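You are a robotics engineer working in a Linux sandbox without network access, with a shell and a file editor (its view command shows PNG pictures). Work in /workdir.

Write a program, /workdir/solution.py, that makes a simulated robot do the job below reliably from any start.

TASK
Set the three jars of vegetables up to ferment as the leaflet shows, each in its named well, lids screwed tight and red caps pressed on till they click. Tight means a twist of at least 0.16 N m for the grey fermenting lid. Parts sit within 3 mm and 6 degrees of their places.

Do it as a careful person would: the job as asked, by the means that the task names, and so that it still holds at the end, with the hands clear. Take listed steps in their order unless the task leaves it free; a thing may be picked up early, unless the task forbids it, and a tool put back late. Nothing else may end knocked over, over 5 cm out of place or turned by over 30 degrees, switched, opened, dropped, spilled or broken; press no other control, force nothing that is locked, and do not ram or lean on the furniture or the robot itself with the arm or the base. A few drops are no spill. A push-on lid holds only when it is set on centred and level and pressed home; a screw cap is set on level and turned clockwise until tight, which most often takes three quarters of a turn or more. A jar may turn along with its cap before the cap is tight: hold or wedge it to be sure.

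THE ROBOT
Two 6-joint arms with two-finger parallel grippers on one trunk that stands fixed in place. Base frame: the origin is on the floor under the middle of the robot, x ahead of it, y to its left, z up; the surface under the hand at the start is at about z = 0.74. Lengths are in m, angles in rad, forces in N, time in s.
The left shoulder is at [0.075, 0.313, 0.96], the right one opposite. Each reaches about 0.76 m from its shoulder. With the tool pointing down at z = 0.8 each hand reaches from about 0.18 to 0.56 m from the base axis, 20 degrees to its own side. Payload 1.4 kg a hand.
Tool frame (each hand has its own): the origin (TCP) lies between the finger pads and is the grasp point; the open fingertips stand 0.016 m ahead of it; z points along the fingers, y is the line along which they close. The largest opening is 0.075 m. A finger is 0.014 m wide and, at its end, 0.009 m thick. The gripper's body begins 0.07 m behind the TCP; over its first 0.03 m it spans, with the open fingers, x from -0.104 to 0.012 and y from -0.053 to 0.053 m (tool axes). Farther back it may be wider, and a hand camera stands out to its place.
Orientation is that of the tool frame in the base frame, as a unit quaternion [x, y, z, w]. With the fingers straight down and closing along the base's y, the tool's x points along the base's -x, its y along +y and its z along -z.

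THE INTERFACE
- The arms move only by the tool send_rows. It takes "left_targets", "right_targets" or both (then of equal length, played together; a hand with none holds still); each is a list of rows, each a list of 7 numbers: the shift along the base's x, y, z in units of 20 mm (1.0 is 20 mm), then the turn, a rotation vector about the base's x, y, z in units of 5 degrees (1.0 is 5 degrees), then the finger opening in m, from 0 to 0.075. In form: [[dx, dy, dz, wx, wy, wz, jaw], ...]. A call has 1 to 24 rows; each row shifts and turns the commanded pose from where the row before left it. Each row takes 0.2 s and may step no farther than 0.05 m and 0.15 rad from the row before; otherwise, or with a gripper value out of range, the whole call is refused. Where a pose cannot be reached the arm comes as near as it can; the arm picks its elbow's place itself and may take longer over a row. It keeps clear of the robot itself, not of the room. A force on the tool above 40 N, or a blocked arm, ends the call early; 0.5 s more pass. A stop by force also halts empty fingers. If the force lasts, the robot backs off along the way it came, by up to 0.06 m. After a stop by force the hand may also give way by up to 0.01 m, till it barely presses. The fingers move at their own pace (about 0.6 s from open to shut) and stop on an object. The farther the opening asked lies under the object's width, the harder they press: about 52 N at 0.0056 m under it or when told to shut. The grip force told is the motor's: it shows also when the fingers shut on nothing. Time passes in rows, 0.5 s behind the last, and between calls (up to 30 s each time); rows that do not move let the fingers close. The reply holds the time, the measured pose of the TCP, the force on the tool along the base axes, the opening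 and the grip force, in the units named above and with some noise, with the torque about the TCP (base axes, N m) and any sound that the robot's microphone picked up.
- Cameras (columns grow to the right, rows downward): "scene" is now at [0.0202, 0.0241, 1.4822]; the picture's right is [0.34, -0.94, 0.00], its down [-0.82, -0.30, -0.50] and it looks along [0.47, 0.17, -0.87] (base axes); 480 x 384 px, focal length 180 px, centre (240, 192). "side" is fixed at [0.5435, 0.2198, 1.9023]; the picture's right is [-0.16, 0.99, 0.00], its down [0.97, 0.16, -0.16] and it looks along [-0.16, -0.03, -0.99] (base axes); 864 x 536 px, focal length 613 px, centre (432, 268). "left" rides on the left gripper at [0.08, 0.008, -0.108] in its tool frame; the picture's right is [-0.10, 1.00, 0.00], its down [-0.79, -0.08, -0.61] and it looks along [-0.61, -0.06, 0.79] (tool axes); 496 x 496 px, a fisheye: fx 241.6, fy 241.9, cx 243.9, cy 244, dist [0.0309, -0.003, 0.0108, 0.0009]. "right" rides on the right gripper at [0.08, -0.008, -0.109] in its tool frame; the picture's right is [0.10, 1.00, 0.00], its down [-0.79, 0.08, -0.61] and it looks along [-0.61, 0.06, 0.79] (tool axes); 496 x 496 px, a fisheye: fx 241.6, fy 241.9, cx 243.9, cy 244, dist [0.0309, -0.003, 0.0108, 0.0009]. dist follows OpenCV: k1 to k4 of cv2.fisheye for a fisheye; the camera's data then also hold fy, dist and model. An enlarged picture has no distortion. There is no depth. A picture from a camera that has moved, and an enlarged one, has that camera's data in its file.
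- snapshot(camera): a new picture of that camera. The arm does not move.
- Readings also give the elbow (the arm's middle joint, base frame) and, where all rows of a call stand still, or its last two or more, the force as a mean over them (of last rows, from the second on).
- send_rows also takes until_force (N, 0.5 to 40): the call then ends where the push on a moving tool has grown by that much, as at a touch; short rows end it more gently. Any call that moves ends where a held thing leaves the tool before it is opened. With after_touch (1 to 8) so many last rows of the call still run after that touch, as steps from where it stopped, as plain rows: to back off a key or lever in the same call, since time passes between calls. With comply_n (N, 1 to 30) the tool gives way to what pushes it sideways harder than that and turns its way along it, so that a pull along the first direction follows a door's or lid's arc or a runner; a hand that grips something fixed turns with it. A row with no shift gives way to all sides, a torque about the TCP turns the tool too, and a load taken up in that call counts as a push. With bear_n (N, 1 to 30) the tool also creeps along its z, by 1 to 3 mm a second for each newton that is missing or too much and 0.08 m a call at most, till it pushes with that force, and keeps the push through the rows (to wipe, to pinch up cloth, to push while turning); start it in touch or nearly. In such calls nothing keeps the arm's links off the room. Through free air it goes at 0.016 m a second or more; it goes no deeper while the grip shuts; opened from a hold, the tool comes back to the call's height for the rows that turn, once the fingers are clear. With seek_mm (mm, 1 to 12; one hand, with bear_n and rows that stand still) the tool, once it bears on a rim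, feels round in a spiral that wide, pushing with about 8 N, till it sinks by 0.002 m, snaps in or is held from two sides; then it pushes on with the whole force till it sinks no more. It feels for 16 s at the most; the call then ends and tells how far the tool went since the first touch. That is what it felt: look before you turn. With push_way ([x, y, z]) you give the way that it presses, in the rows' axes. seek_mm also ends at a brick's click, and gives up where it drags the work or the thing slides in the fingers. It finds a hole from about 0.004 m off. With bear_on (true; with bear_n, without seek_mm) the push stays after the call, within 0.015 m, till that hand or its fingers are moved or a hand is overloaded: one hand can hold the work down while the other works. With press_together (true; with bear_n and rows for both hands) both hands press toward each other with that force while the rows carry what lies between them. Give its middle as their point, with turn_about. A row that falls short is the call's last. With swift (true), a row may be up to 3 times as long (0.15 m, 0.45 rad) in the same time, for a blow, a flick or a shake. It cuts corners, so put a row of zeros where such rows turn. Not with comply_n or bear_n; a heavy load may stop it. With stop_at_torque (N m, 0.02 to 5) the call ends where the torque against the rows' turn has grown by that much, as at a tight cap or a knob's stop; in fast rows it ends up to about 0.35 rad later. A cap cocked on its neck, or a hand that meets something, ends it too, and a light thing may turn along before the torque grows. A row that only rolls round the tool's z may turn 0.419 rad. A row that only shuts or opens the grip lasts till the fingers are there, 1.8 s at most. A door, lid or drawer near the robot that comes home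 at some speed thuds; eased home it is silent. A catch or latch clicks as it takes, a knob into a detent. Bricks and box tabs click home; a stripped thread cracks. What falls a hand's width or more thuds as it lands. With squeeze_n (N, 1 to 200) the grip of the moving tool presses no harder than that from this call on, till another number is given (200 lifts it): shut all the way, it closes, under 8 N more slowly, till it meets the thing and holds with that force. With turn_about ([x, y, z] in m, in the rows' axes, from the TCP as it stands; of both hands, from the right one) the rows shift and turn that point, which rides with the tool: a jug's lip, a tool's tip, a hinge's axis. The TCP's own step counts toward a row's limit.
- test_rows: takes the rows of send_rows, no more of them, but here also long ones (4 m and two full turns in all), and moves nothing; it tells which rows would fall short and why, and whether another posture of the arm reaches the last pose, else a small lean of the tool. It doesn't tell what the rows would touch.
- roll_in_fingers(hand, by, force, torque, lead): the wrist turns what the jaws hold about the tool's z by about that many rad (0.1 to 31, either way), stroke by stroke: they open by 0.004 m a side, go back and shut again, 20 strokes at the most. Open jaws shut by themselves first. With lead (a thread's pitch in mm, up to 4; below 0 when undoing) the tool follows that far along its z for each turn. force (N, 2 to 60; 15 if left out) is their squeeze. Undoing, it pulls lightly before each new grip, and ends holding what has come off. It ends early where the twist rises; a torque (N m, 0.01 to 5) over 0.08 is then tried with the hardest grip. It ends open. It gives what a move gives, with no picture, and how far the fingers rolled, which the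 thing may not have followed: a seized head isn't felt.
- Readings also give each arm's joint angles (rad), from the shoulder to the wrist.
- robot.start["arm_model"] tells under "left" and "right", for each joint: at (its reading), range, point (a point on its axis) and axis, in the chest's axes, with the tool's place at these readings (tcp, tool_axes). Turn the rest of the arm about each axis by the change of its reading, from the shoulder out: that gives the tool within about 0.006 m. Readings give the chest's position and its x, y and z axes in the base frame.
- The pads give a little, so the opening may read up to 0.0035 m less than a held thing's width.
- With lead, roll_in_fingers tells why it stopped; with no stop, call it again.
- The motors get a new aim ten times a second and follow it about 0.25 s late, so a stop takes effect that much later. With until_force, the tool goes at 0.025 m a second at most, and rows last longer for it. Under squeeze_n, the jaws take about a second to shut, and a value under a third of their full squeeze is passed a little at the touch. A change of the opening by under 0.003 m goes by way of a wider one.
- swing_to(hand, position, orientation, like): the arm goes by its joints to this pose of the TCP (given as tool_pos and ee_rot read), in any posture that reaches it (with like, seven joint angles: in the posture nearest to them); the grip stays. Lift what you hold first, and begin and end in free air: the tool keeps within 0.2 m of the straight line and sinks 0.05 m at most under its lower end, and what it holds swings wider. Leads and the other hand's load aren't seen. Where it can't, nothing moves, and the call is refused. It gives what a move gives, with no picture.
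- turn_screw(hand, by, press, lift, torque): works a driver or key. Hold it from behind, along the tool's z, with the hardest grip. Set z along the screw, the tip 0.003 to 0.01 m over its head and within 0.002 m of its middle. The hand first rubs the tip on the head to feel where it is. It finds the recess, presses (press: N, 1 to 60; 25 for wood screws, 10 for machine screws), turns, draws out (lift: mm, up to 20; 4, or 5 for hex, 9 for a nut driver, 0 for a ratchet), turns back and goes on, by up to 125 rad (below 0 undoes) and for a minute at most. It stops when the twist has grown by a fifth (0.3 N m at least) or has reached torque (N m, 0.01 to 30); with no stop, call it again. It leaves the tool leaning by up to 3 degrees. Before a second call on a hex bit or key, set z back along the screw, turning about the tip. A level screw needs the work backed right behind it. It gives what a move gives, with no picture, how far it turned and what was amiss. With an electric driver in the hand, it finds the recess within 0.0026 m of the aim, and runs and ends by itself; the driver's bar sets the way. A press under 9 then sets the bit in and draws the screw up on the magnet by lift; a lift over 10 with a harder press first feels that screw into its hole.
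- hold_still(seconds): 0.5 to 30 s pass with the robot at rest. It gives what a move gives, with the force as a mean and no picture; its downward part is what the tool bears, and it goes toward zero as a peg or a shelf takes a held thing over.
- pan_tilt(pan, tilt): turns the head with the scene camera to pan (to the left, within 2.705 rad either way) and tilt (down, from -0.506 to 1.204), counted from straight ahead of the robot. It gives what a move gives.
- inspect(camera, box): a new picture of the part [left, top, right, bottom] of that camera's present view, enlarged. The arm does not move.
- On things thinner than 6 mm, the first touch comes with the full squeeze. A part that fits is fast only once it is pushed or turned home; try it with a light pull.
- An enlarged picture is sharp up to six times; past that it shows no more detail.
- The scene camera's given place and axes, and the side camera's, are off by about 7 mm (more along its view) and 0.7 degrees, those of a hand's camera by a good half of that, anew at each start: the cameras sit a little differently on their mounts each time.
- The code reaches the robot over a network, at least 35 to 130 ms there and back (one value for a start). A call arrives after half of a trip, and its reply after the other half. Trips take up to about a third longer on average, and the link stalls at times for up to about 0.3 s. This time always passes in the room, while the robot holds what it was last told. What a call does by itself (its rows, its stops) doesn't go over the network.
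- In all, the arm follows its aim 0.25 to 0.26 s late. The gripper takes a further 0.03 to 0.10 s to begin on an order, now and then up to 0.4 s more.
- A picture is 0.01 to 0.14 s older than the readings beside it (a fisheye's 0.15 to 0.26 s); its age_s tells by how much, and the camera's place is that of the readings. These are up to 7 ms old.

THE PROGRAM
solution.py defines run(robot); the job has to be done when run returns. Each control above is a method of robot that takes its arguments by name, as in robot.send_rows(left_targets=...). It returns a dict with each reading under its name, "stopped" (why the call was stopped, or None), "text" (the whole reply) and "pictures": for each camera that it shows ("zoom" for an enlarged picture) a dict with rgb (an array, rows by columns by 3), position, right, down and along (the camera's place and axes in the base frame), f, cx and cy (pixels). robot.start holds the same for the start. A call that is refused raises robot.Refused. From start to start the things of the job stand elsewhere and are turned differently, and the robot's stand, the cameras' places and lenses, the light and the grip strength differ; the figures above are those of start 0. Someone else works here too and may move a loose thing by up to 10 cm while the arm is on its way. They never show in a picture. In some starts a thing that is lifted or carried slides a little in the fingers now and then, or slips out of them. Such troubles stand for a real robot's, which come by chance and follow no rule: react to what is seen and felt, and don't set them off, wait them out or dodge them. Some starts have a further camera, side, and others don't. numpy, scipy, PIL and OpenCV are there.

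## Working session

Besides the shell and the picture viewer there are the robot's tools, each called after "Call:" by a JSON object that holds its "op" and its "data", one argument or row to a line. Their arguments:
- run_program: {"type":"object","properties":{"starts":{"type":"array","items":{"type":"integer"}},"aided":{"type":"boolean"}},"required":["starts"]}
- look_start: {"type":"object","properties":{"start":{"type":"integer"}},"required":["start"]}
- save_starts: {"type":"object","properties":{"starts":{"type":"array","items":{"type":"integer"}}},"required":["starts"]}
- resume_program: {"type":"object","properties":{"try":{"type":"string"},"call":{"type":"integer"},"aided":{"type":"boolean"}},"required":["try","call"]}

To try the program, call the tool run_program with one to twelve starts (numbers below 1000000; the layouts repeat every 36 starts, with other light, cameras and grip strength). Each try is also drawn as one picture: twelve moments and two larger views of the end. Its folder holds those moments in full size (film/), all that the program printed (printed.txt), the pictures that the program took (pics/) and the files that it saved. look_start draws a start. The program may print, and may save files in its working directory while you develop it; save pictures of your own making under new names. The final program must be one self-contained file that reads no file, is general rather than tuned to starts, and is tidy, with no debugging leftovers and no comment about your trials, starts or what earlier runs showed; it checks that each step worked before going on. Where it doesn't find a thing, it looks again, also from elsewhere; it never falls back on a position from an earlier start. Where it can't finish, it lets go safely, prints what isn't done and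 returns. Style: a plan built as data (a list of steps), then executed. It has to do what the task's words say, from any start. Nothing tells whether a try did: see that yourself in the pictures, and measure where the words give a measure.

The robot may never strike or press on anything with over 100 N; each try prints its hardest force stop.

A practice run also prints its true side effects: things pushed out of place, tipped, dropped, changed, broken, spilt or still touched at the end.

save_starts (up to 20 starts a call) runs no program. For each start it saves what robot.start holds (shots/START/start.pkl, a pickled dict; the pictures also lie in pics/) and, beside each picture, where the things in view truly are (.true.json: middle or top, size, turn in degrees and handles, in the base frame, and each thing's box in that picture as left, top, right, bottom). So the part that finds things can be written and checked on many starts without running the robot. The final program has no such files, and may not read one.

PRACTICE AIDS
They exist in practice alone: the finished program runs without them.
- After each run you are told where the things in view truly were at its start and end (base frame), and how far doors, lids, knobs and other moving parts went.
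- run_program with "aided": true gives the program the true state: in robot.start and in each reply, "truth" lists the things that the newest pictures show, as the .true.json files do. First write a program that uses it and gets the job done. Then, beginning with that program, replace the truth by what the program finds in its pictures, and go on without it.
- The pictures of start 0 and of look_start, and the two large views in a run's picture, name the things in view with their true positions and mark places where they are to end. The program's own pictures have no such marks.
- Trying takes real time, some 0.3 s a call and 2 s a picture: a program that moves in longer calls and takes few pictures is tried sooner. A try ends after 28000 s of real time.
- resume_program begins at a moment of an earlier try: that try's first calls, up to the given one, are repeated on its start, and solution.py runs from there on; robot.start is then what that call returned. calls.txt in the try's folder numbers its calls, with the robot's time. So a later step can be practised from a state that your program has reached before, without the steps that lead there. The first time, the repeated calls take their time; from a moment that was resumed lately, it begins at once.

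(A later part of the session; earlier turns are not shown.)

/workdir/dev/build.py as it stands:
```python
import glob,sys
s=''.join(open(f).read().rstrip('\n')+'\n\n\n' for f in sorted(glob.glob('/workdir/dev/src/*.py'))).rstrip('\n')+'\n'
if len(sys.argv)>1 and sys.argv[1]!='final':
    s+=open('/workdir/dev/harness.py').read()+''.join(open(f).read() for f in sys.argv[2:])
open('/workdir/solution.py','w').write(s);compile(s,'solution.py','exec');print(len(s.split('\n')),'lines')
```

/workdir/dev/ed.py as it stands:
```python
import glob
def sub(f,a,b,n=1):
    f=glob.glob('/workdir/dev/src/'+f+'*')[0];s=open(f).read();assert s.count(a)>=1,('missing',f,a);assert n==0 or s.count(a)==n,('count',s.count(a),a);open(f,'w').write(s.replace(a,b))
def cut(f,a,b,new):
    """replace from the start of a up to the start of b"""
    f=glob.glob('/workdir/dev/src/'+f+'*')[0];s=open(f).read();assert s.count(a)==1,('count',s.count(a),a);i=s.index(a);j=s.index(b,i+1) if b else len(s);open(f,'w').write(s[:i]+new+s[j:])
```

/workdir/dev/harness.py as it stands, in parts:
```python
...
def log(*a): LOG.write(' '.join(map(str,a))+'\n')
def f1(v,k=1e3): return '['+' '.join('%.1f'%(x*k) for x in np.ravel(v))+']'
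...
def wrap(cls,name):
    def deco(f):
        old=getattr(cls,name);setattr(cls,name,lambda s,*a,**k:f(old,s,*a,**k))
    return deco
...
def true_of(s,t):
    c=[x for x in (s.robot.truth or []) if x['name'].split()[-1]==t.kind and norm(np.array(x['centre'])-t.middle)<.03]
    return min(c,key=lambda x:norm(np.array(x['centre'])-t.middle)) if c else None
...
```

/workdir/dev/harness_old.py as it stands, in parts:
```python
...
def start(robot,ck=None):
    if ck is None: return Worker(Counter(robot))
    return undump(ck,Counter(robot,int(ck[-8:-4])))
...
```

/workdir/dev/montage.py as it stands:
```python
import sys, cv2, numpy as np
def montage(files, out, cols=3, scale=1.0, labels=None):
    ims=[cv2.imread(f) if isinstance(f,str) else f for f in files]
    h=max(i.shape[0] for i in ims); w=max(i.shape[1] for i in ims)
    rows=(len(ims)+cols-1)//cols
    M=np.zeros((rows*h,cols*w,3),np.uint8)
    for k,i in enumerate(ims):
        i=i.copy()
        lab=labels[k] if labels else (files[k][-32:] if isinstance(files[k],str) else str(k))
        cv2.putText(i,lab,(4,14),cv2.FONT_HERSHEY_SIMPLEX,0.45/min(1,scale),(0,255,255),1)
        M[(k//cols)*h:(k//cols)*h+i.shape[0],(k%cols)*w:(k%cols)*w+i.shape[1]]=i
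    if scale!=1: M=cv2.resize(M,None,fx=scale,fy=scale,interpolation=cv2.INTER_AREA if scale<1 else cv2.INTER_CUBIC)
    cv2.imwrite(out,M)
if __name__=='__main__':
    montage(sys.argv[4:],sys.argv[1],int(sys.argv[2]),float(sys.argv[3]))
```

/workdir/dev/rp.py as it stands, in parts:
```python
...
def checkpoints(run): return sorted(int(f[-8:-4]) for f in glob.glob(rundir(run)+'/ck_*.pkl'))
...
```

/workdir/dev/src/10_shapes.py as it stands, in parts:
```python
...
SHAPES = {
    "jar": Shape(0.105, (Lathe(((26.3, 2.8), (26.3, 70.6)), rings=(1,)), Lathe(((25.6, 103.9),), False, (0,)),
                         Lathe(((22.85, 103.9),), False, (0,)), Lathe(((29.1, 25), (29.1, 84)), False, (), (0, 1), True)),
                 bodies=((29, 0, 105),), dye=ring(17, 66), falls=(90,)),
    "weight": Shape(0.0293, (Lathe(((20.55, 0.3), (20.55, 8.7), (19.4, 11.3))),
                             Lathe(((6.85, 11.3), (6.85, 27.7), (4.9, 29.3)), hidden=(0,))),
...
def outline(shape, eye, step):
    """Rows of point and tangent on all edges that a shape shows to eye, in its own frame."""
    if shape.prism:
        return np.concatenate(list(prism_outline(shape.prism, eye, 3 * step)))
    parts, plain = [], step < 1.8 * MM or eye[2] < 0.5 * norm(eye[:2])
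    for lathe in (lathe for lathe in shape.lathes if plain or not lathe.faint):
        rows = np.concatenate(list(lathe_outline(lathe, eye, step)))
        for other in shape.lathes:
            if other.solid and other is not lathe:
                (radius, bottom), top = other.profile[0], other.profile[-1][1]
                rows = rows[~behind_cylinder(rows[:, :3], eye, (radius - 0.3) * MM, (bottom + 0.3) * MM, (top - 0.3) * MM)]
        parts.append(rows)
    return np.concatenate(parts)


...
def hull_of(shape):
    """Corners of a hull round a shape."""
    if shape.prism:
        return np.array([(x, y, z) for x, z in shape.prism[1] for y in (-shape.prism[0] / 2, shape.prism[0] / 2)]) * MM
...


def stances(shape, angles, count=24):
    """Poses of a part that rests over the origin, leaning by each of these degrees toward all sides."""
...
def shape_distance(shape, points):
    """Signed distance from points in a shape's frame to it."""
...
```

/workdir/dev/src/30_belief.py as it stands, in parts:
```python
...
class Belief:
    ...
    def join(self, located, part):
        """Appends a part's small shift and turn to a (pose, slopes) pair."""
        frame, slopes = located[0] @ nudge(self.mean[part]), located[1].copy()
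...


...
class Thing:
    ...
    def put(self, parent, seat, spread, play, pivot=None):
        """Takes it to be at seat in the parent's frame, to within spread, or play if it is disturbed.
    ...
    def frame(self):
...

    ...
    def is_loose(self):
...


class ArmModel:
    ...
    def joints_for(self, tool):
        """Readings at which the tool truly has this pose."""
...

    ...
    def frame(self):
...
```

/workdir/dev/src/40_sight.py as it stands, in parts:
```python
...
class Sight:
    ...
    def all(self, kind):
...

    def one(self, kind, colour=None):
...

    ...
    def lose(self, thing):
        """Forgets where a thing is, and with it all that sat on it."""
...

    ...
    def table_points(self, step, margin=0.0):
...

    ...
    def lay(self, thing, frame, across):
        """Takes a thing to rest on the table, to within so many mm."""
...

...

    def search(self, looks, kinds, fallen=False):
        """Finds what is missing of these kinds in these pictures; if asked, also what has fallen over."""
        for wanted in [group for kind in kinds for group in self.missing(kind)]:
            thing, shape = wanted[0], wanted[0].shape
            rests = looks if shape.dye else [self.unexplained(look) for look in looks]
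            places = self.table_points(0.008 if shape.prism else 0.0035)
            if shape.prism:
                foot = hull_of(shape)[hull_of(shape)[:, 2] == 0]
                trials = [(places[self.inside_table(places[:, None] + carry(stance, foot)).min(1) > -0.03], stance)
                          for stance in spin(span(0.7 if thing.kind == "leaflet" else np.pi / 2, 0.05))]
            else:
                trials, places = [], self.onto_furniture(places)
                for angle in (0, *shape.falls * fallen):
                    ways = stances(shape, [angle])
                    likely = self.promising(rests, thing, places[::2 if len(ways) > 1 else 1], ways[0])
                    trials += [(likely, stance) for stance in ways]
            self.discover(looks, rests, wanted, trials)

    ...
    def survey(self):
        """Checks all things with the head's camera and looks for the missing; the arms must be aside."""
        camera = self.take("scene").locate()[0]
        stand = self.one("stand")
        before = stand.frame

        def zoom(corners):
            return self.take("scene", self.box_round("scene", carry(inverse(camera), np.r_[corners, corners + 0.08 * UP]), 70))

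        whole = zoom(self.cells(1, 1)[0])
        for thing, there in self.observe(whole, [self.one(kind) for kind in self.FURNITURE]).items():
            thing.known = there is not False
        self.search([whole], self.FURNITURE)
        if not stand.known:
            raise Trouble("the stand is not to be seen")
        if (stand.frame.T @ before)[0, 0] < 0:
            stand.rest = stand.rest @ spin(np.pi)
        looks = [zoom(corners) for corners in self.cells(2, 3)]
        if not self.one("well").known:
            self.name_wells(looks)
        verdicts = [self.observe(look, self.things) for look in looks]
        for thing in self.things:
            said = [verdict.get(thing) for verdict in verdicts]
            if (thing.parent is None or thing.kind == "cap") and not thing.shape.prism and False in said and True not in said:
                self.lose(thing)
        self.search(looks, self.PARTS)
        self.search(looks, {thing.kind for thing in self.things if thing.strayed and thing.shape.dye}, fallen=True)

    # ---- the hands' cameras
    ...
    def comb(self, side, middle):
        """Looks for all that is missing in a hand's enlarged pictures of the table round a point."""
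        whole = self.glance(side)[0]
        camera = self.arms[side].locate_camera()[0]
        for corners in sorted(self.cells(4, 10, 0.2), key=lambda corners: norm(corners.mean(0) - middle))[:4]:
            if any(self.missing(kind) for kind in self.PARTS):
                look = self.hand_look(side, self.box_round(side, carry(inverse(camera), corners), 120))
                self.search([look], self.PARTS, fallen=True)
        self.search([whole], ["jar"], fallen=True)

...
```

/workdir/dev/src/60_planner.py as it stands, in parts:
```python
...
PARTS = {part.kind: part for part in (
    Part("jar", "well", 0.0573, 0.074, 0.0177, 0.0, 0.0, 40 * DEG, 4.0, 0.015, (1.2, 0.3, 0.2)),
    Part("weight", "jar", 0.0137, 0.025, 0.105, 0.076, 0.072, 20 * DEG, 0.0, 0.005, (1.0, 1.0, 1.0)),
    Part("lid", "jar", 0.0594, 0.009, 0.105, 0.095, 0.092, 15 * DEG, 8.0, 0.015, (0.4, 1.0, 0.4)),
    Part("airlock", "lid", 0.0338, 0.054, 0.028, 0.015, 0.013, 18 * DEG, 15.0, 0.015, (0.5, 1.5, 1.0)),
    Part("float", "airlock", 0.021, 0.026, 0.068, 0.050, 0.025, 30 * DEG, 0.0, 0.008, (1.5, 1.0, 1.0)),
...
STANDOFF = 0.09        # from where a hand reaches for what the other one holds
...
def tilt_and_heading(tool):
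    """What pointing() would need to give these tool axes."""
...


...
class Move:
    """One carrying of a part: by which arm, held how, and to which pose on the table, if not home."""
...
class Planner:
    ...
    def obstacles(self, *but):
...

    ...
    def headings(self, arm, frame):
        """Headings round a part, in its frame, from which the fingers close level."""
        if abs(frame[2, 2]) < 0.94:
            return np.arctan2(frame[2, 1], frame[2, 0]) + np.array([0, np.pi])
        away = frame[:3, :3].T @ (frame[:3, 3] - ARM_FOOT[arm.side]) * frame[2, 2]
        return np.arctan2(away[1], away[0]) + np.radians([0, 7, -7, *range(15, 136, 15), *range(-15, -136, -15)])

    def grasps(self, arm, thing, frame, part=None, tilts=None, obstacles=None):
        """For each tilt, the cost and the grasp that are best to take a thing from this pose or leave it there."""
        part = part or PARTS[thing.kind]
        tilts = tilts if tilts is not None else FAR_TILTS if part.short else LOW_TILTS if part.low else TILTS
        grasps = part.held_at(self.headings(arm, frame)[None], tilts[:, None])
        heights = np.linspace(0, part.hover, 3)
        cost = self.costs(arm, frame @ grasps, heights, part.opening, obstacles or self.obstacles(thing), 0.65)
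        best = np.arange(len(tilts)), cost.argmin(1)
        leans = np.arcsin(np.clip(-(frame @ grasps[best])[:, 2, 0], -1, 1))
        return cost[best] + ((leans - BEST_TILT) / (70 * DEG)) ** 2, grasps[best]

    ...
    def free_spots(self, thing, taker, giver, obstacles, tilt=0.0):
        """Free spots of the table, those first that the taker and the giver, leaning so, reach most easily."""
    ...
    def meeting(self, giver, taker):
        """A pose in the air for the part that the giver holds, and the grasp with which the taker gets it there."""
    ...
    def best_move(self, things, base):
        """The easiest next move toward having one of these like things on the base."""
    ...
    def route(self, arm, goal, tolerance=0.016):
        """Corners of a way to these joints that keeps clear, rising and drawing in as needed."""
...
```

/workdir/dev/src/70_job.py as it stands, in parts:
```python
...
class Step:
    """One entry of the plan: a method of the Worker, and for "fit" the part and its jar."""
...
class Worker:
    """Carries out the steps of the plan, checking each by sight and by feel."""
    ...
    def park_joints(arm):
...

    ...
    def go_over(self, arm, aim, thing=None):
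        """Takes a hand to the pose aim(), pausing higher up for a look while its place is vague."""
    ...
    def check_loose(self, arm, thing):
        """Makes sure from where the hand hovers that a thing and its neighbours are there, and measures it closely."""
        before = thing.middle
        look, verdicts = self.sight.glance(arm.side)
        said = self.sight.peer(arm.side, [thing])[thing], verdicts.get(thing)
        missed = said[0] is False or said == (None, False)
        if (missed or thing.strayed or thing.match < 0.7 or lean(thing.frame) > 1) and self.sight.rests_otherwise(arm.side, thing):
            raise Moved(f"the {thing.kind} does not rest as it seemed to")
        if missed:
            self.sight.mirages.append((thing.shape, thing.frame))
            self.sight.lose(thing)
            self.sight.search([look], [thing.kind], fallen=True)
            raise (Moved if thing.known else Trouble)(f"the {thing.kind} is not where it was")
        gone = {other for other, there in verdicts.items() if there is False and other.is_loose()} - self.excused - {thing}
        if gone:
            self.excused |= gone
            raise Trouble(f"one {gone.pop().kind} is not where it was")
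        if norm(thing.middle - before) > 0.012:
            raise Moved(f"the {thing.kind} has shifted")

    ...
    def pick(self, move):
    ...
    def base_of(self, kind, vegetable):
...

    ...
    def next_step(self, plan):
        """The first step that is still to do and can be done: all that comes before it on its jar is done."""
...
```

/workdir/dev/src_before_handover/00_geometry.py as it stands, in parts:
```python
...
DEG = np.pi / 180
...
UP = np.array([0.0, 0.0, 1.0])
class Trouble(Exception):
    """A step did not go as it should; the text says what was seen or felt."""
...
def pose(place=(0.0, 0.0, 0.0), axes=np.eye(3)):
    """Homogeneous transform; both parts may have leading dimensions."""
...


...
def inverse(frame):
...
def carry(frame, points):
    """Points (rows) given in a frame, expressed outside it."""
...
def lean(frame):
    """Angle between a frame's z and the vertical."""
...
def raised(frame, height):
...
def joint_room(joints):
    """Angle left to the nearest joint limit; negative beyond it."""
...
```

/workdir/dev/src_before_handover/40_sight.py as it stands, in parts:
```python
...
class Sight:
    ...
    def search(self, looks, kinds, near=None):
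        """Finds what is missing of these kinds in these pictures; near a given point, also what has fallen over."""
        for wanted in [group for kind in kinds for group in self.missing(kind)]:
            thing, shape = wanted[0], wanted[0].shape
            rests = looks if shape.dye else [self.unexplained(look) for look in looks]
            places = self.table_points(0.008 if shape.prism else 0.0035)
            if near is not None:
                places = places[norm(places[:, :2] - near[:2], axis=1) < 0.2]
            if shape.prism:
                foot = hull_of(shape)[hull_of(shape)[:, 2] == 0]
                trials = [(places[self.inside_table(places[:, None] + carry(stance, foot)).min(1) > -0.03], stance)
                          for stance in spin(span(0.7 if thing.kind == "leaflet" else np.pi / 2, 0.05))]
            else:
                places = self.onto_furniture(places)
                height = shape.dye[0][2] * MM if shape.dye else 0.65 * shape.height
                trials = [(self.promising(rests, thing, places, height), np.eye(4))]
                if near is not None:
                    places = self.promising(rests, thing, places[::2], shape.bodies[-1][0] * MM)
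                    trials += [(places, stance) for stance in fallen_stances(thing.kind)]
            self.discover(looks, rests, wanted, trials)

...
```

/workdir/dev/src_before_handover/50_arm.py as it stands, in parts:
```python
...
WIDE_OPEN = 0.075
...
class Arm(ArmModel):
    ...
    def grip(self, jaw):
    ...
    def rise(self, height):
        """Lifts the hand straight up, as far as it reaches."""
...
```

```bash
cd /workdir/dev && cat > e9.py <<'E'
from ed import *
sub('40','''    def search(self, looks, kinds, fallen=False):
        """Finds what is missing of these kinds in these pictures; if asked, also what has fallen over."""''',
'''    def search(self, looks, kinds, near=None, fallen=False):
        """Finds what is missing of these kinds in these pictures; if asked, near a point, and also what has fallen over."""''')
sub('40','''            if shape.prism:
                foot = hull_of''','''            if near is not None:
                places = places[norm(places[:, :2] - near[:2], axis=1) < 0.2]
            if shape.prism:
                foot = hull_of''')
sub('40','''        self.search(looks, {thing.kind for thing in self.things if thing.strayed and thing.shape.dye}, fallen=True)
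''','''        self.search(looks, [kind for kind in self.PARTS if SHAPES[kind].dye and any(thing.strayed for thing in self.all(kind))],
                    fallen=True)
''')
sub('40','''                self.search([look], self.PARTS, fallen=True)
        self.search([whole], ["jar"], fallen=True)''','''                self.search([look], self.PARTS, corners.mean(0), fallen=True)
        self.search([whole], ["jar"], middle, fallen=True)''')
sub('70','''            self.sight.mirages.append((thing.shape, thing.frame))
            self.sight.lose(thing)
            self.sight.search([look], [thing.kind], fallen=True)
''','''            mirage = thing.shape, thing.frame
            self.sight.lose(thing)
            self.sight.search([look], [thing.kind], before, fallen=True)
            self.sight.mirages += [mirage] * (not thing.known)
''')
E
python e9.py
cat >> rp.py <<'E'
_restore=restore
def restore(*a,**k):
    W,plan=_restore(*a,**k)
    for t in W.sight.things:
        t.shape=SHAPES[t.kind]
        if not hasattr(t,'strayed'): t.strayed=not t.known and bool(t.last_seen.any())
    W.sight.mirages=[m for m in W.sight.mirages if not isinstance(m[0],str)]
    return W,plan
E
cat > h1.py <<'E'
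from rp import *
import sys
rng=np.random.default_rng(int(sys.argv[2]));run=sys.argv[1]
cks=checkpoints(run)
for kind in PARTS:
  for ang in SHAPES[kind].falls:
    o=[]
    for rep in range(6):
        for c in cks:
            W,plan=restore(run,c);st=W.next_step(plan)
            if st and st.kind==kind: break
        S,P=W.sight,W.planner;base=W.base_of(kind,st.vegetable);t=[x for x in S.all(kind) if x.is_loose() and x.colour in(kind,st.vegetable)][0];t.known=False
        for a in W.arms.values(): a.joints=W.park_joints(a);a.parked=True
        pts=S.table_points(.01,.05);pts=pts[norm(pts-S.one('stand').middle,axis=1)<.25]
        while True:
            F=pose(rng.choice(pts))@rng.choice(stances(t.shape,[ang]))
            if min(shape_distance(s,carry(inverse(f)@F,hull_of(t.shape))).min() for s,f in P.obstacles())>.003: break
        S.lay(t,F,2);t0=time.time();m=P.best_move([t],base)
        s=f"{m.arm.side[0]}{m.cost:.1f}t{tilt_and_heading(m.grasp)[0]/DEG:.0f}"+('>' if m.place is not None else '')
        if not np.isfinite(m.cost): s+=f1(F[:2,3])
        elif m.part.low:
            a=m.arm;b=[x for x in W.arms.values() if x is not a][0];tool=t.frame@m.grasp
            t.put(a,inverse(m.grasp),np.zeros(6),np.zeros(6));a.held=t;a.part=m.part;a.opening=m.part.width;a.jaw=0;a.joints=a.joints_for(raised(tool,.04));a.parked=False
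            try:
                fr,gr=P.meeting(a,b);j=a.joints_for(fr@m.grasp);P.route(a,j);a.joints=j;b.jaw=b.opening=PARTS[kind].opening
                j2=b.joints_for(fr@raised(gr,STANDOFF));P.route(b,j2);b.joints=j2;b.parked=False
                s+=f" H room{joint_room(j):.2f},{joint_room(j2):.2f} t{tilt_and_heading(gr)[0]/DEG:.0f} ax{f1(fr[:3,2],1)}"
                a.held=None;t.put(b,inverse(gr),np.zeros(6),np.zeros(6));b.held=t;a.opening=a.jaw=m.part.width+.02;P.route(a,W.park_joints(a))
            except Trouble as e: s+=f' !!{e}'
        o.append(s+f' {time.time()-t0:.0f}s')
    print(kind,ang,' | '.join(o),flush=True)
E
nproc; (python h1.py 026_start5 1 > o1.txt 2>&1 & python h1.py 026_start16 2 > o2.txt 2>&1; wait); cat o1.txt o2.txt
```

```text
2
jar 90 l2.4t75> 1s | l2.5t50 1s | l2.1t70> 1s | l2.2t65> 1s | linft-175[387.7 1.9] 0s | l4.1t98 H room0.65,0.46 t30 ax[-0.4 -0.2 0.9] 1s
weight 127 l4.0t-112 H room0.23,0.54 t-0 ax[-0.4 -0.8 0.5] 1s | l4.1t-98 H room0.43,0.33 t-0 ax[-0.5 -0.9 0.0] 1s | l4.1t133 H room0.52,0.31 t30 ax[0.4 -0.7 0.5] 1s | l4.3t-105 H room0.27,0.54 t-0 ax[-0.4 -0.8 0.5] 1s | l4.7t-119 H room0.36,0.33 t-0 ax[-0.5 -0.9 0.0] 1s | l5.1t133 H room0.52,0.31 t30 ax[0.4 -0.7 0.5] 1s
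weight 180 l4.1t-161 H room0.25,0.20 t-0 ax[0.0 -1.0 0.0] 1s | l4.1t175 H room0.43,0.24 t30 ax[0.0 -1.0 0.0] 1s | l4.0t-175 H room0.32,0.23 t30 ax[0.0 -1.0 0.0] 1s | l4.0t-154 H room0.28,0.20 t-0 ax[0.0 -1.0 0.0] 1s | r4.0t-161 H room0.20,0.24 t-0 ax[0.0 1.0 0.0] 1s | r4.0t-168 H room0.31,0.27 t30 ax[0.0 1.0 0.0] 1s
lid 90 l5.4t126 H room0.45,0.31 t30 ax[0.0 -0.5 0.9] 1s | r3.3t-30> 1s | l5.2t105 H room0.62,0.19 t30 ax[0.3 -0.4 0.9] 1s | linft-175[271.8 228.3] 0s | linft-175[258.6 108.3] 0s | l2.4t-30> 1s
lid 148 l4.2t154 H room0.33,0.15 t30 ax[0.4 -0.7 0.5] 1s | l4.1t161 H room0.37,0.28 t30 ax[0.4 -0.7 0.5] 1s | l4.2t154 H room0.33,0.15 t30 ax[0.4 -0.7 0.5] 1s | l4.1t-126 H room0.18,0.31 t-0 ax[-0.9 -0.5 0.0] 1s | r4.0t161 H room0.36,0.32 t30 ax[0.4 0.7 0.5] 1s | l4.0t161 H room0.37,0.28 t30 ax[0.4 -0.7 0.5] 1s
lid 180 l4.0t-168 H room0.32,0.20 t30 ax[0.0 -1.0 0.0] 1s | l4.0t-168 H room0.31,0.20 t30 ax[0.0 -1.0 0.0] 1s | l4.0t-175 H room0.30,0.14 t30 ax[0.5 -0.9 0.0] 1s | l4.0t-168 H room0.28,0.23 t30 ax[0.0 -1.0 0.0] 1s | l4.1t-175 H room0.57,0.20 t30 ax[0.0 -1.0 0.0] 1s | l4.0t-175 H room0.29,0.14 t30 ax[0.5 -0.9 0.0] 1s
airlock 90 linft-175[314.6 364.9] 0s | l3.4t-50> 1s | r4.1t-77 H room0.35,0.93 t30 ax[-0.4 0.2 0.9] 1s | l5.0t98 H room0.32,0.45 t15 ax[-0.4 -0.2 0.9] 1s | linft-175[285.2 147.9] 0s | linft-175[535.2 327.9] 0s
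airlock 180 l4.0t-168 H room0.35,0.24 t30 ax[0.0 -1.0 0.0] 1s | l4.0t-168 H room0.25,0.24 t30 ax[0.0 -1.0 0.0] 1s | l4.0t-168 H room0.31,0.24 t30 ax[0.0 -1.0 0.0] 1s | l4.0t-175 H room0.28,0.19 t30 ax[0.0 -1.0 0.0] 1s | l4.0t-175 H room0.28,0.19 t30 ax[0.0 -1.0 0.0] 1s | l4.0t-175 H room0.28,0.19 t30 ax[0.0 -1.0 0.0] 1s
float 90 r3.6t-40> 2s | r2.7t-40> 1s | l4.7t-84 H room0.40,0.35 t-0 ax[-0.5 -0.9 0.0] 1s | r2.6t-40> 2s | l2.9t60> 1s | l4.3t-105 H room0.55,0.34 t-0 ax[-0.5 -0.9 0.0] 2s
float 180 l4.1t-175 H room0.21,0.36 t30 ax[0.0 -1.0 0.0] 1s | l4.0t-168 H room0.38,0.25 t30 ax[0.0 -1.0 0.0] 1s | l4.3t-175 H room0.20,0.36 t30 ax[0.0 -1.0 0.0] 1s | l4.0t-168 H room0.35,0.25 t30 ax[0.0 -1.0 0.0] 1s | l4.1t-175 H room0.19,0.36 t30 ax[0.0 -1.0 0.0] 1s | l4.0t-175 H room0.21,0.36 t30 ax[0.0 -1.0 0.0] 1s
cap 90 l4.1t-91 H room0.32,0.25 t-0 ax[-0.5 -0.9 0.0] 1s | linft-175[271.0 210.3] 0s | l4.7t-84 H room0.41,0.40 t-0 ax[-0.5 -0.9 0.0] 1s | linft-175[259.4 193.4] 0s | l4.1t-84 H room0.41,0.40 t-0 ax[-0.5 -0.9 0.0] 2s | l5.9t105 H room0.48,0.16 t15 ax[0.3 -0.4 0.9] 2s
cap 180 r4.1t-154 H room0.17,0.27 t-0 ax[-0.5 0.9 0.0] 1s | l5.1t175 H room0.29,0.21 t30 ax[0.5 -0.9 0.0] 1s | l4.1t-175 H room0.19,0.37 t30 ax[0.0 -1.0 0.0] 1s | l4.0t-175 H room0.19,0.37 t30 ax[0.0 -1.0 0.0] 1s | l4.3t-175 H room0.18,0.37 t30 ax[0.0 -1.0 0.0] 1s | l4.1t-154 H room0.18,0.27 t-0 ax[-0.5 -0.9 0.0] 1s
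jar 90 linft-175[595.0 282.5] 0s | l4.1t-70 H room0.24,0.91 t30 ax[-0.2 -0.4 0.9] 1s | l4.2t-77 H room0.34,0.55 t15 ax[-0.4 -0.2 0.9] 1s | r4.2t126 H room0.32,0.35 t30 ax[-0.2 0.4 0.9] 1s | linft-175[512.1 367.9] 0s | l2.2t-45> 1s
weight 127 linft-175[362.0 293.7] 0s | l4.1t133 H room0.53,0.31 t30 ax[0.4 -0.7 0.5] 1s | l4.1t133 H room0.53,0.31 t30 ax[0.4 -0.7 0.5] 1s | l4.2t-105 H room0.28,0.54 t-0 ax[-0.4 -0.8 0.5] 1s | l4.2t-126 H room0.32,0.33 t-0 ax[-0.5 -0.9 0.0] 1s | l4.2t-91 H room0.44,0.33 t-0 ax[-0.5 -0.9 0.0] 1s
weight 180 l4.0t-175 H room0.32,0.23 t30 ax[0.0 -1.0 0.0] 1s | l4.0t-175 H room0.32,0.23 t30 ax[0.0 -1.0 0.0] 1s | l4.0t-175 H room0.33,0.23 t30 ax[0.0 -1.0 0.0] 1s | l4.1t-161 H room0.23,0.20 t-0 ax[0.0 -1.0 0.0] 1s | l4.1t-147 H room0.29,0.20 t-0 ax[0.0 -1.0 0.0] 1s | l4.2t-140 H room0.15,0.33 t-0 ax[-0.5 -0.9 0.0] 1s
lid 90 linft-175[521.4 188.4] 0s | l4.5t-77 H room0.48,0.24 t-0 ax[-0.9 -0.5 0.0] 1s | l4.0t112 H room0.41,0.16 t15 ax[0.3 -0.4 0.9] 1s | l4.1t112 H room0.41,0.16 t15 ax[0.3 -0.4 0.9] 1s | l2.6t-30> 1s | l4.1t-84 H room0.46,0.38 t-0 ax[-0.5 -0.9 0.0] 2s
lid 148 l4.2t154 H room0.33,0.15 t30 ax[0.4 -0.7 0.5] 1s | l4.0t154 H room0.33,0.15 t30 ax[0.4 -0.7 0.5] 1s | l4.2t175 H room0.32,0.23 t30 ax[0.5 -0.9 0.0] 1s | l4.2t-140 H room0.16,0.37 t-0 ax[-0.5 -0.9 0.0] 1s | linft-175[567.9 156.9] 0s | l4.1t-126 H room0.19,0.31 t-0 ax[-0.9 -0.5 0.0] 1s
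lid 180 l4.0t-175 H room0.30,0.14 t30 ax[0.5 -0.9 0.0] 1s | l4.1t-175 H room0.30,0.14 t30 ax[0.5 -0.9 0.0] 1s | l4.0t-161 H room0.22,0.26 t-0 ax[0.0 -1.0 0.0] 1s | l4.0t-154 H room0.16,0.25 t-0 ax[-0.5 -0.9 0.0] 1s | l4.1t-168 H room0.33,0.20 t30 ax[0.0 -1.0 0.0] 1s | l4.0t-175 H room0.15,0.35 t30 ax[0.0 -1.0 0.0] 1s
airlock 90 linft-175[617.8 46.2] 0s | l4.1t105 H room0.57,0.30 t30 ax[0.3 -0.4 0.9] 1s | l2.9t-45> 1s | l4.7t-77 H room0.35,0.63 t15 ax[-0.4 -0.2 0.9] 1s | r3.0t-35> 1s | l4.1t112 H room0.48,0.30 t30 ax[0.3 -0.4 0.9] 1s
airlock 180 l4.1t-147 H room0.37,0.19 t30 ax[0.0 -1.0 0.0] 1s | l4.1t-154 H room0.32,0.19 t30 ax[0.0 -1.0 0.0] 1s | l4.1t-154 H room0.35,0.19 t30 ax[0.0 -1.0 0.0] 1s | l4.1t-175 H room0.28,0.19 t30 ax[0.0 -1.0 0.0] 1s | l4.0t-168 H room0.36,0.24 t30 ax[0.0 -1.0 0.0] 1s | l4.0t-161 H room0.27,0.19 t30 ax[0.0 -1.0 0.0] 1s
float 90 l4.1t119 H room0.43,0.21 t30 ax[0.3 -0.4 0.9] 1s | l4.2t119 H room0.43,0.21 t30 ax[0.3 -0.4 0.9] 1s | r4.3t-77 H room0.18,0.41 t30 ax[-0.8 0.4 0.5] 1s | l2.9t-40> 1s | l4.3t-105 H room0.60,0.32 t-0 ax[-0.5 -0.9 0.0] 1s | linft-175[512.0 337.5] 0s
float 180 l4.1t-168 H room0.29,0.23 t30 ax[0.0 -1.0 0.0] 1s | l4.0t-168 H room0.38,0.23 t30 ax[0.0 -1.0 0.0] 1s | l4.0t-161 H room0.24,0.18 t-0 ax[0.0 -1.0 0.0] 1s | l4.0t-168 H room0.30,0.23 t30 ax[0.0 -1.0 0.0] 1s | l4.0t-168 H room0.31,0.23 t30 ax[0.0 -1.0 0.0] 1s | l4.0t-175 H room0.32,0.15 t30 ax[0.5 -0.9 0.0] 1s
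cap 90 r4.2t126 H room0.41,0.33 t30 ax[0.0 0.5 0.9] 1s | r4.3t140 H room0.38,0.23 t30 ax[0.4 0.7 0.5] 1s | l7.8t-35 1s | l4.6t133 H room0.53,0.23 t30 ax[0.4 -0.7 0.5] 1s | l5.0t55 1s | l4.1t-84 H room0.47,0.37 t-0 ax[-0.5 -0.9 0.0] 2s
cap 180 l4.1t-161 H room0.23,0.25 t-0 ax[0.0 -1.0 0.0] 1s | l4.5t175 H room0.33,0.24 t30 ax[0.5 -0.9 0.0] 1s | l4.1t-154 H room0.24,0.25 t-0 ax[0.0 -1.0 0.0] 1s | l4.1t-168 H room0.32,0.20 t30 ax[0.0 -1.0 0.0] 1s | l4.0t-168 H room0.30,0.20 t30 ax[0.0 -1.0 0.0] 1s | l4.0t-161 H room0.23,0.25 t-0 ax[0.0 -1.0 0.0] 1s
```

```bash
cd /workdir/dev && cat > e9.py <<'E'
from ed import *
sub('60','return np.arctan2(frame[2, 1], frame[2, 0]) + np.array([0, np.pi])','return np.arctan2(frame[2, 1], frame[2, 0]) + np.radians([0, 14, -14, 180, 194, 166])')
sub('60','''"""Headings round a part, in its frame, from which the fingers close level."""''','''"""Headings round a part, in its frame, from which the fingers close about level."""''')
sub('60','''obstacles or self.obstacles(thing), 0.65)
''','''obstacles or self.obstacles(thing), 0.65)
        cost += 2 * abs((frame @ grasps)[..., 2, 1])
''')
E
python e9.py
cat > topple.py <<'E'
ANG={'jar':(80,95),'weight':(100,135),'lid':(115,150),'airlock':(70,100),'float':(80,140),'cap':(115,150)}
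def topple(self,step,kind):
    S,P=self.sight,self.planner
    if step.tries>2 or any(t.strayed and not t.home for t in S.all(kind)): return
    rng=np.random.default_rng(int(abs(self.robot.start['left_tool_pos'][0])*1e5)+len(kind))
    ms=[];part=PARTS[kind];tl=np.arange(-75,86,10)*DEG
    for t in S.all(kind):
        if t.is_loose() and t.colour in(kind,VEG):
            for arm in self.arms.values():
                c,g=P.grasps(arm,t,t.frame,tilts=tl)
                if not np.isfinite(c.min()): continue
                for spot in P.free_spots(t,S.arms['left'],arm,P.obstacles(t))[:2]:
                    for ang in np.linspace(*ANG[kind],3):
                        for st in stances(t.shape,[ang],8):
                            pl=pose(spot+(.012 if kind=='jar' else .03)*UP)@st;c2,g2=P.grasps(arm,t,pl,tilts=tl);b=(c+c2).argmin()
                            ms.append((Move((c+c2)[b]+rng.uniform(0,1.5)-ang/40,arm,t,part,g[b],pl),g2[b]))
    m,g2=min(ms,key=lambda m:m[0].cost)
    if not np.isfinite(m.cost): log('CANNOT TOPPLE',kind);return
    self.pick(m);arm,t=m.arm,m.thing
    arm.rise(.04);self.go_over(arm,lambda:m.place@g2)
    arm.held=None;arm.grip(WIDE_OPEN);S.lose(t);step.done=True;arm.rise(.06)
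    log('TOPPLED',kind,f1(t.last_seen),'lean %.0f'%(lean(m.place)/DEG))
    raise Trouble('toppled')
for _k in PARTS: setattr(Worker,'topple_'+_k,lambda s,st,k=_k:topple(s,st,k))
@wrap(Planner,'best_move')
def _(old,s,things,base):
    if things[0].parent is not base and any(t.strayed for t in s.sight.all(things[0].kind)):
        things=[t for t in things if t.strayed]
        if not things: raise Trouble('fallen one not seen')
    return old(s,things,base)
VEG='beet'
def PLAN_FILTER(p):
    return [Step('look_round')]+[s for k in PARTS for s in (Step('topple_'+k),Step('fit',k,VEG))]
Worker.MOST_TRIES=5
_next=Worker.next_step
E
cat >> harness.py <<'E'
@wrap(Worker,'hand_over')
def _(old,s,m):
    log('HANDOVER',m.thing.kind);r=old(s,m);log('HANDED');return r
@wrap(Planner,'meeting')
def _(old,s,a,b):
    fr,gr=old(s,a,b);log('  MEET',f1(fr[:3,3]),f1(fr[:3,2],1),'taker',f1(tilt_and_heading(gr),1/DEG),'giver',f1(tilt_and_heading(inverse(a.held.frame)@a.frame),1/DEG));return fr,gr
@wrap(Sight,'rests_otherwise')
def _(old,s,side,t):
    o=[];m=s.fit_resting
    def fr(look,t,F,others):
        f=m(look,t,F,others);o.append((f.evidence,lean(F)/DEG,f.share));return f
    s.fit_resting=fr
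    try: r=old(s,side,t)
    finally: del s.fit_resting
    best={}
    for e in sorted(o[1:]): best[round(e[1])]=e
    x=true_of(s,t);log(f'  RESTS {s.robot.n}',t.kind,r,'now %.0f@%.0f/%.2f'%o[0],'|',' '.join('%.0f@%.0f/%.2f'%e for e in best.values()),'true tilt',x and x['tilt']);return r
E
python build.py dev topple.py; cat smoke.py; (python h1.py 026_start5 1 > o1.txt 2>&1 & python h1.py 026_start16 2 > o2.txt 2>&1; wait); grep -c . o1.txt; grep -o "linf\|!!.*" o1.txt o2.txt | sort | uniq -c
```

```text
2509 lines
import sys,os,tempfile
sys.path.insert(0,'/workdir/dev')
import rp
d=tempfile.mkdtemp();os.chdir(d)
import types
m=types.ModuleType('solution');sys.modules['solution']=m
exec(compile(open('/workdir/solution.py').read(),'solution.py','exec'),m.__dict__)
try: m.run(rp.Replay(sys.argv[1] if len(sys.argv)>1 else '021_start1'))
except rp.End as e: print('END',e)
if os.path.exists('log.txt'): print(open('log.txt').read()[-2500:])
64
      6 o1.txt:linf
      3 o2.txt:linf
```

```bash
cd /workdir/dev && grep -v "^\(jar\|weight\|lid\|airlock\|float\|cap\) " o1.txt | head; python smoke.py 026_start5 2>&1 | tail -12 | cut -c1-220
```

```text
  MEET [380.0 -100.0 1070.0] [-0.4 -0.2 0.9] taker [30.0 90.0] giver [98.0 -0.0]
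  MEET [300.0 100.0 940.0] [-0.4 -0.8 0.5] taker [-0.0 180.0] giver [-112.0 180.0]
  MEET [380.0 100.0 1070.0] [-0.5 -0.9 0.0] taker [-0.0 150.0] giver [-98.0 180.0]
  MEET [300.0 -100.0 940.0] [0.4 -0.7 0.5] taker [30.0 60.0] giver [133.0 -0.0]
  MEET [300.0 100.0 940.0] [-0.4 -0.8 0.5] taker [-0.0 180.0] giver [-105.0 180.0]
  MEET [300.0 100.0 1000.0] [-0.4 -0.8 0.5] taker [-0.0 180.0] giver [-119.0 -166.0]
  MEET [300.0 -100.0 940.0] [0.4 -0.7 0.5] taker [30.0 60.0] giver [133.0 -0.0]
  MEET [300.0 100.0 1070.0] [0.0 -1.0 0.0] taker [-0.0 -30.0] giver [-161.0 33.6]
  MEET [300.0 -100.0 940.0] [0.0 -1.0 0.0] taker [30.0 -0.0] giver [175.0 -17.6]
  MEET [380.0 -100.0 1000.0] [0.0 -1.0 0.0] taker [30.0 30.0] giver [-175.0 1.2]
  File "solution.py", line 2324, in f
    r=getattr(s.robot,n)(**k);s.n+=1;s.last=r
  File "/workdir/dev/rp.py", line 28, in f
    if s.R[s.n+1][0]!=name: raise End(f'diverged at {s.n+1}: {name} vs {s.R[s.n+1][0]}')
                            ^^^^^^^^^^^^^^^^^^^^^^^^^^^^^^^^^^^^^^^^^^^^^^^^^^^^^^^^^^^^
rp.End: diverged at 19: send_rows vs snapshot

END kraut 
END beet 
END carrot 
UNDONE ['jar for the beet', 'weight for the beet', 'lid for the beet', 'airlock for the beet', 'float for the beet', 'cap for the beet'] calls 18 cpu 10 wall 9
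```

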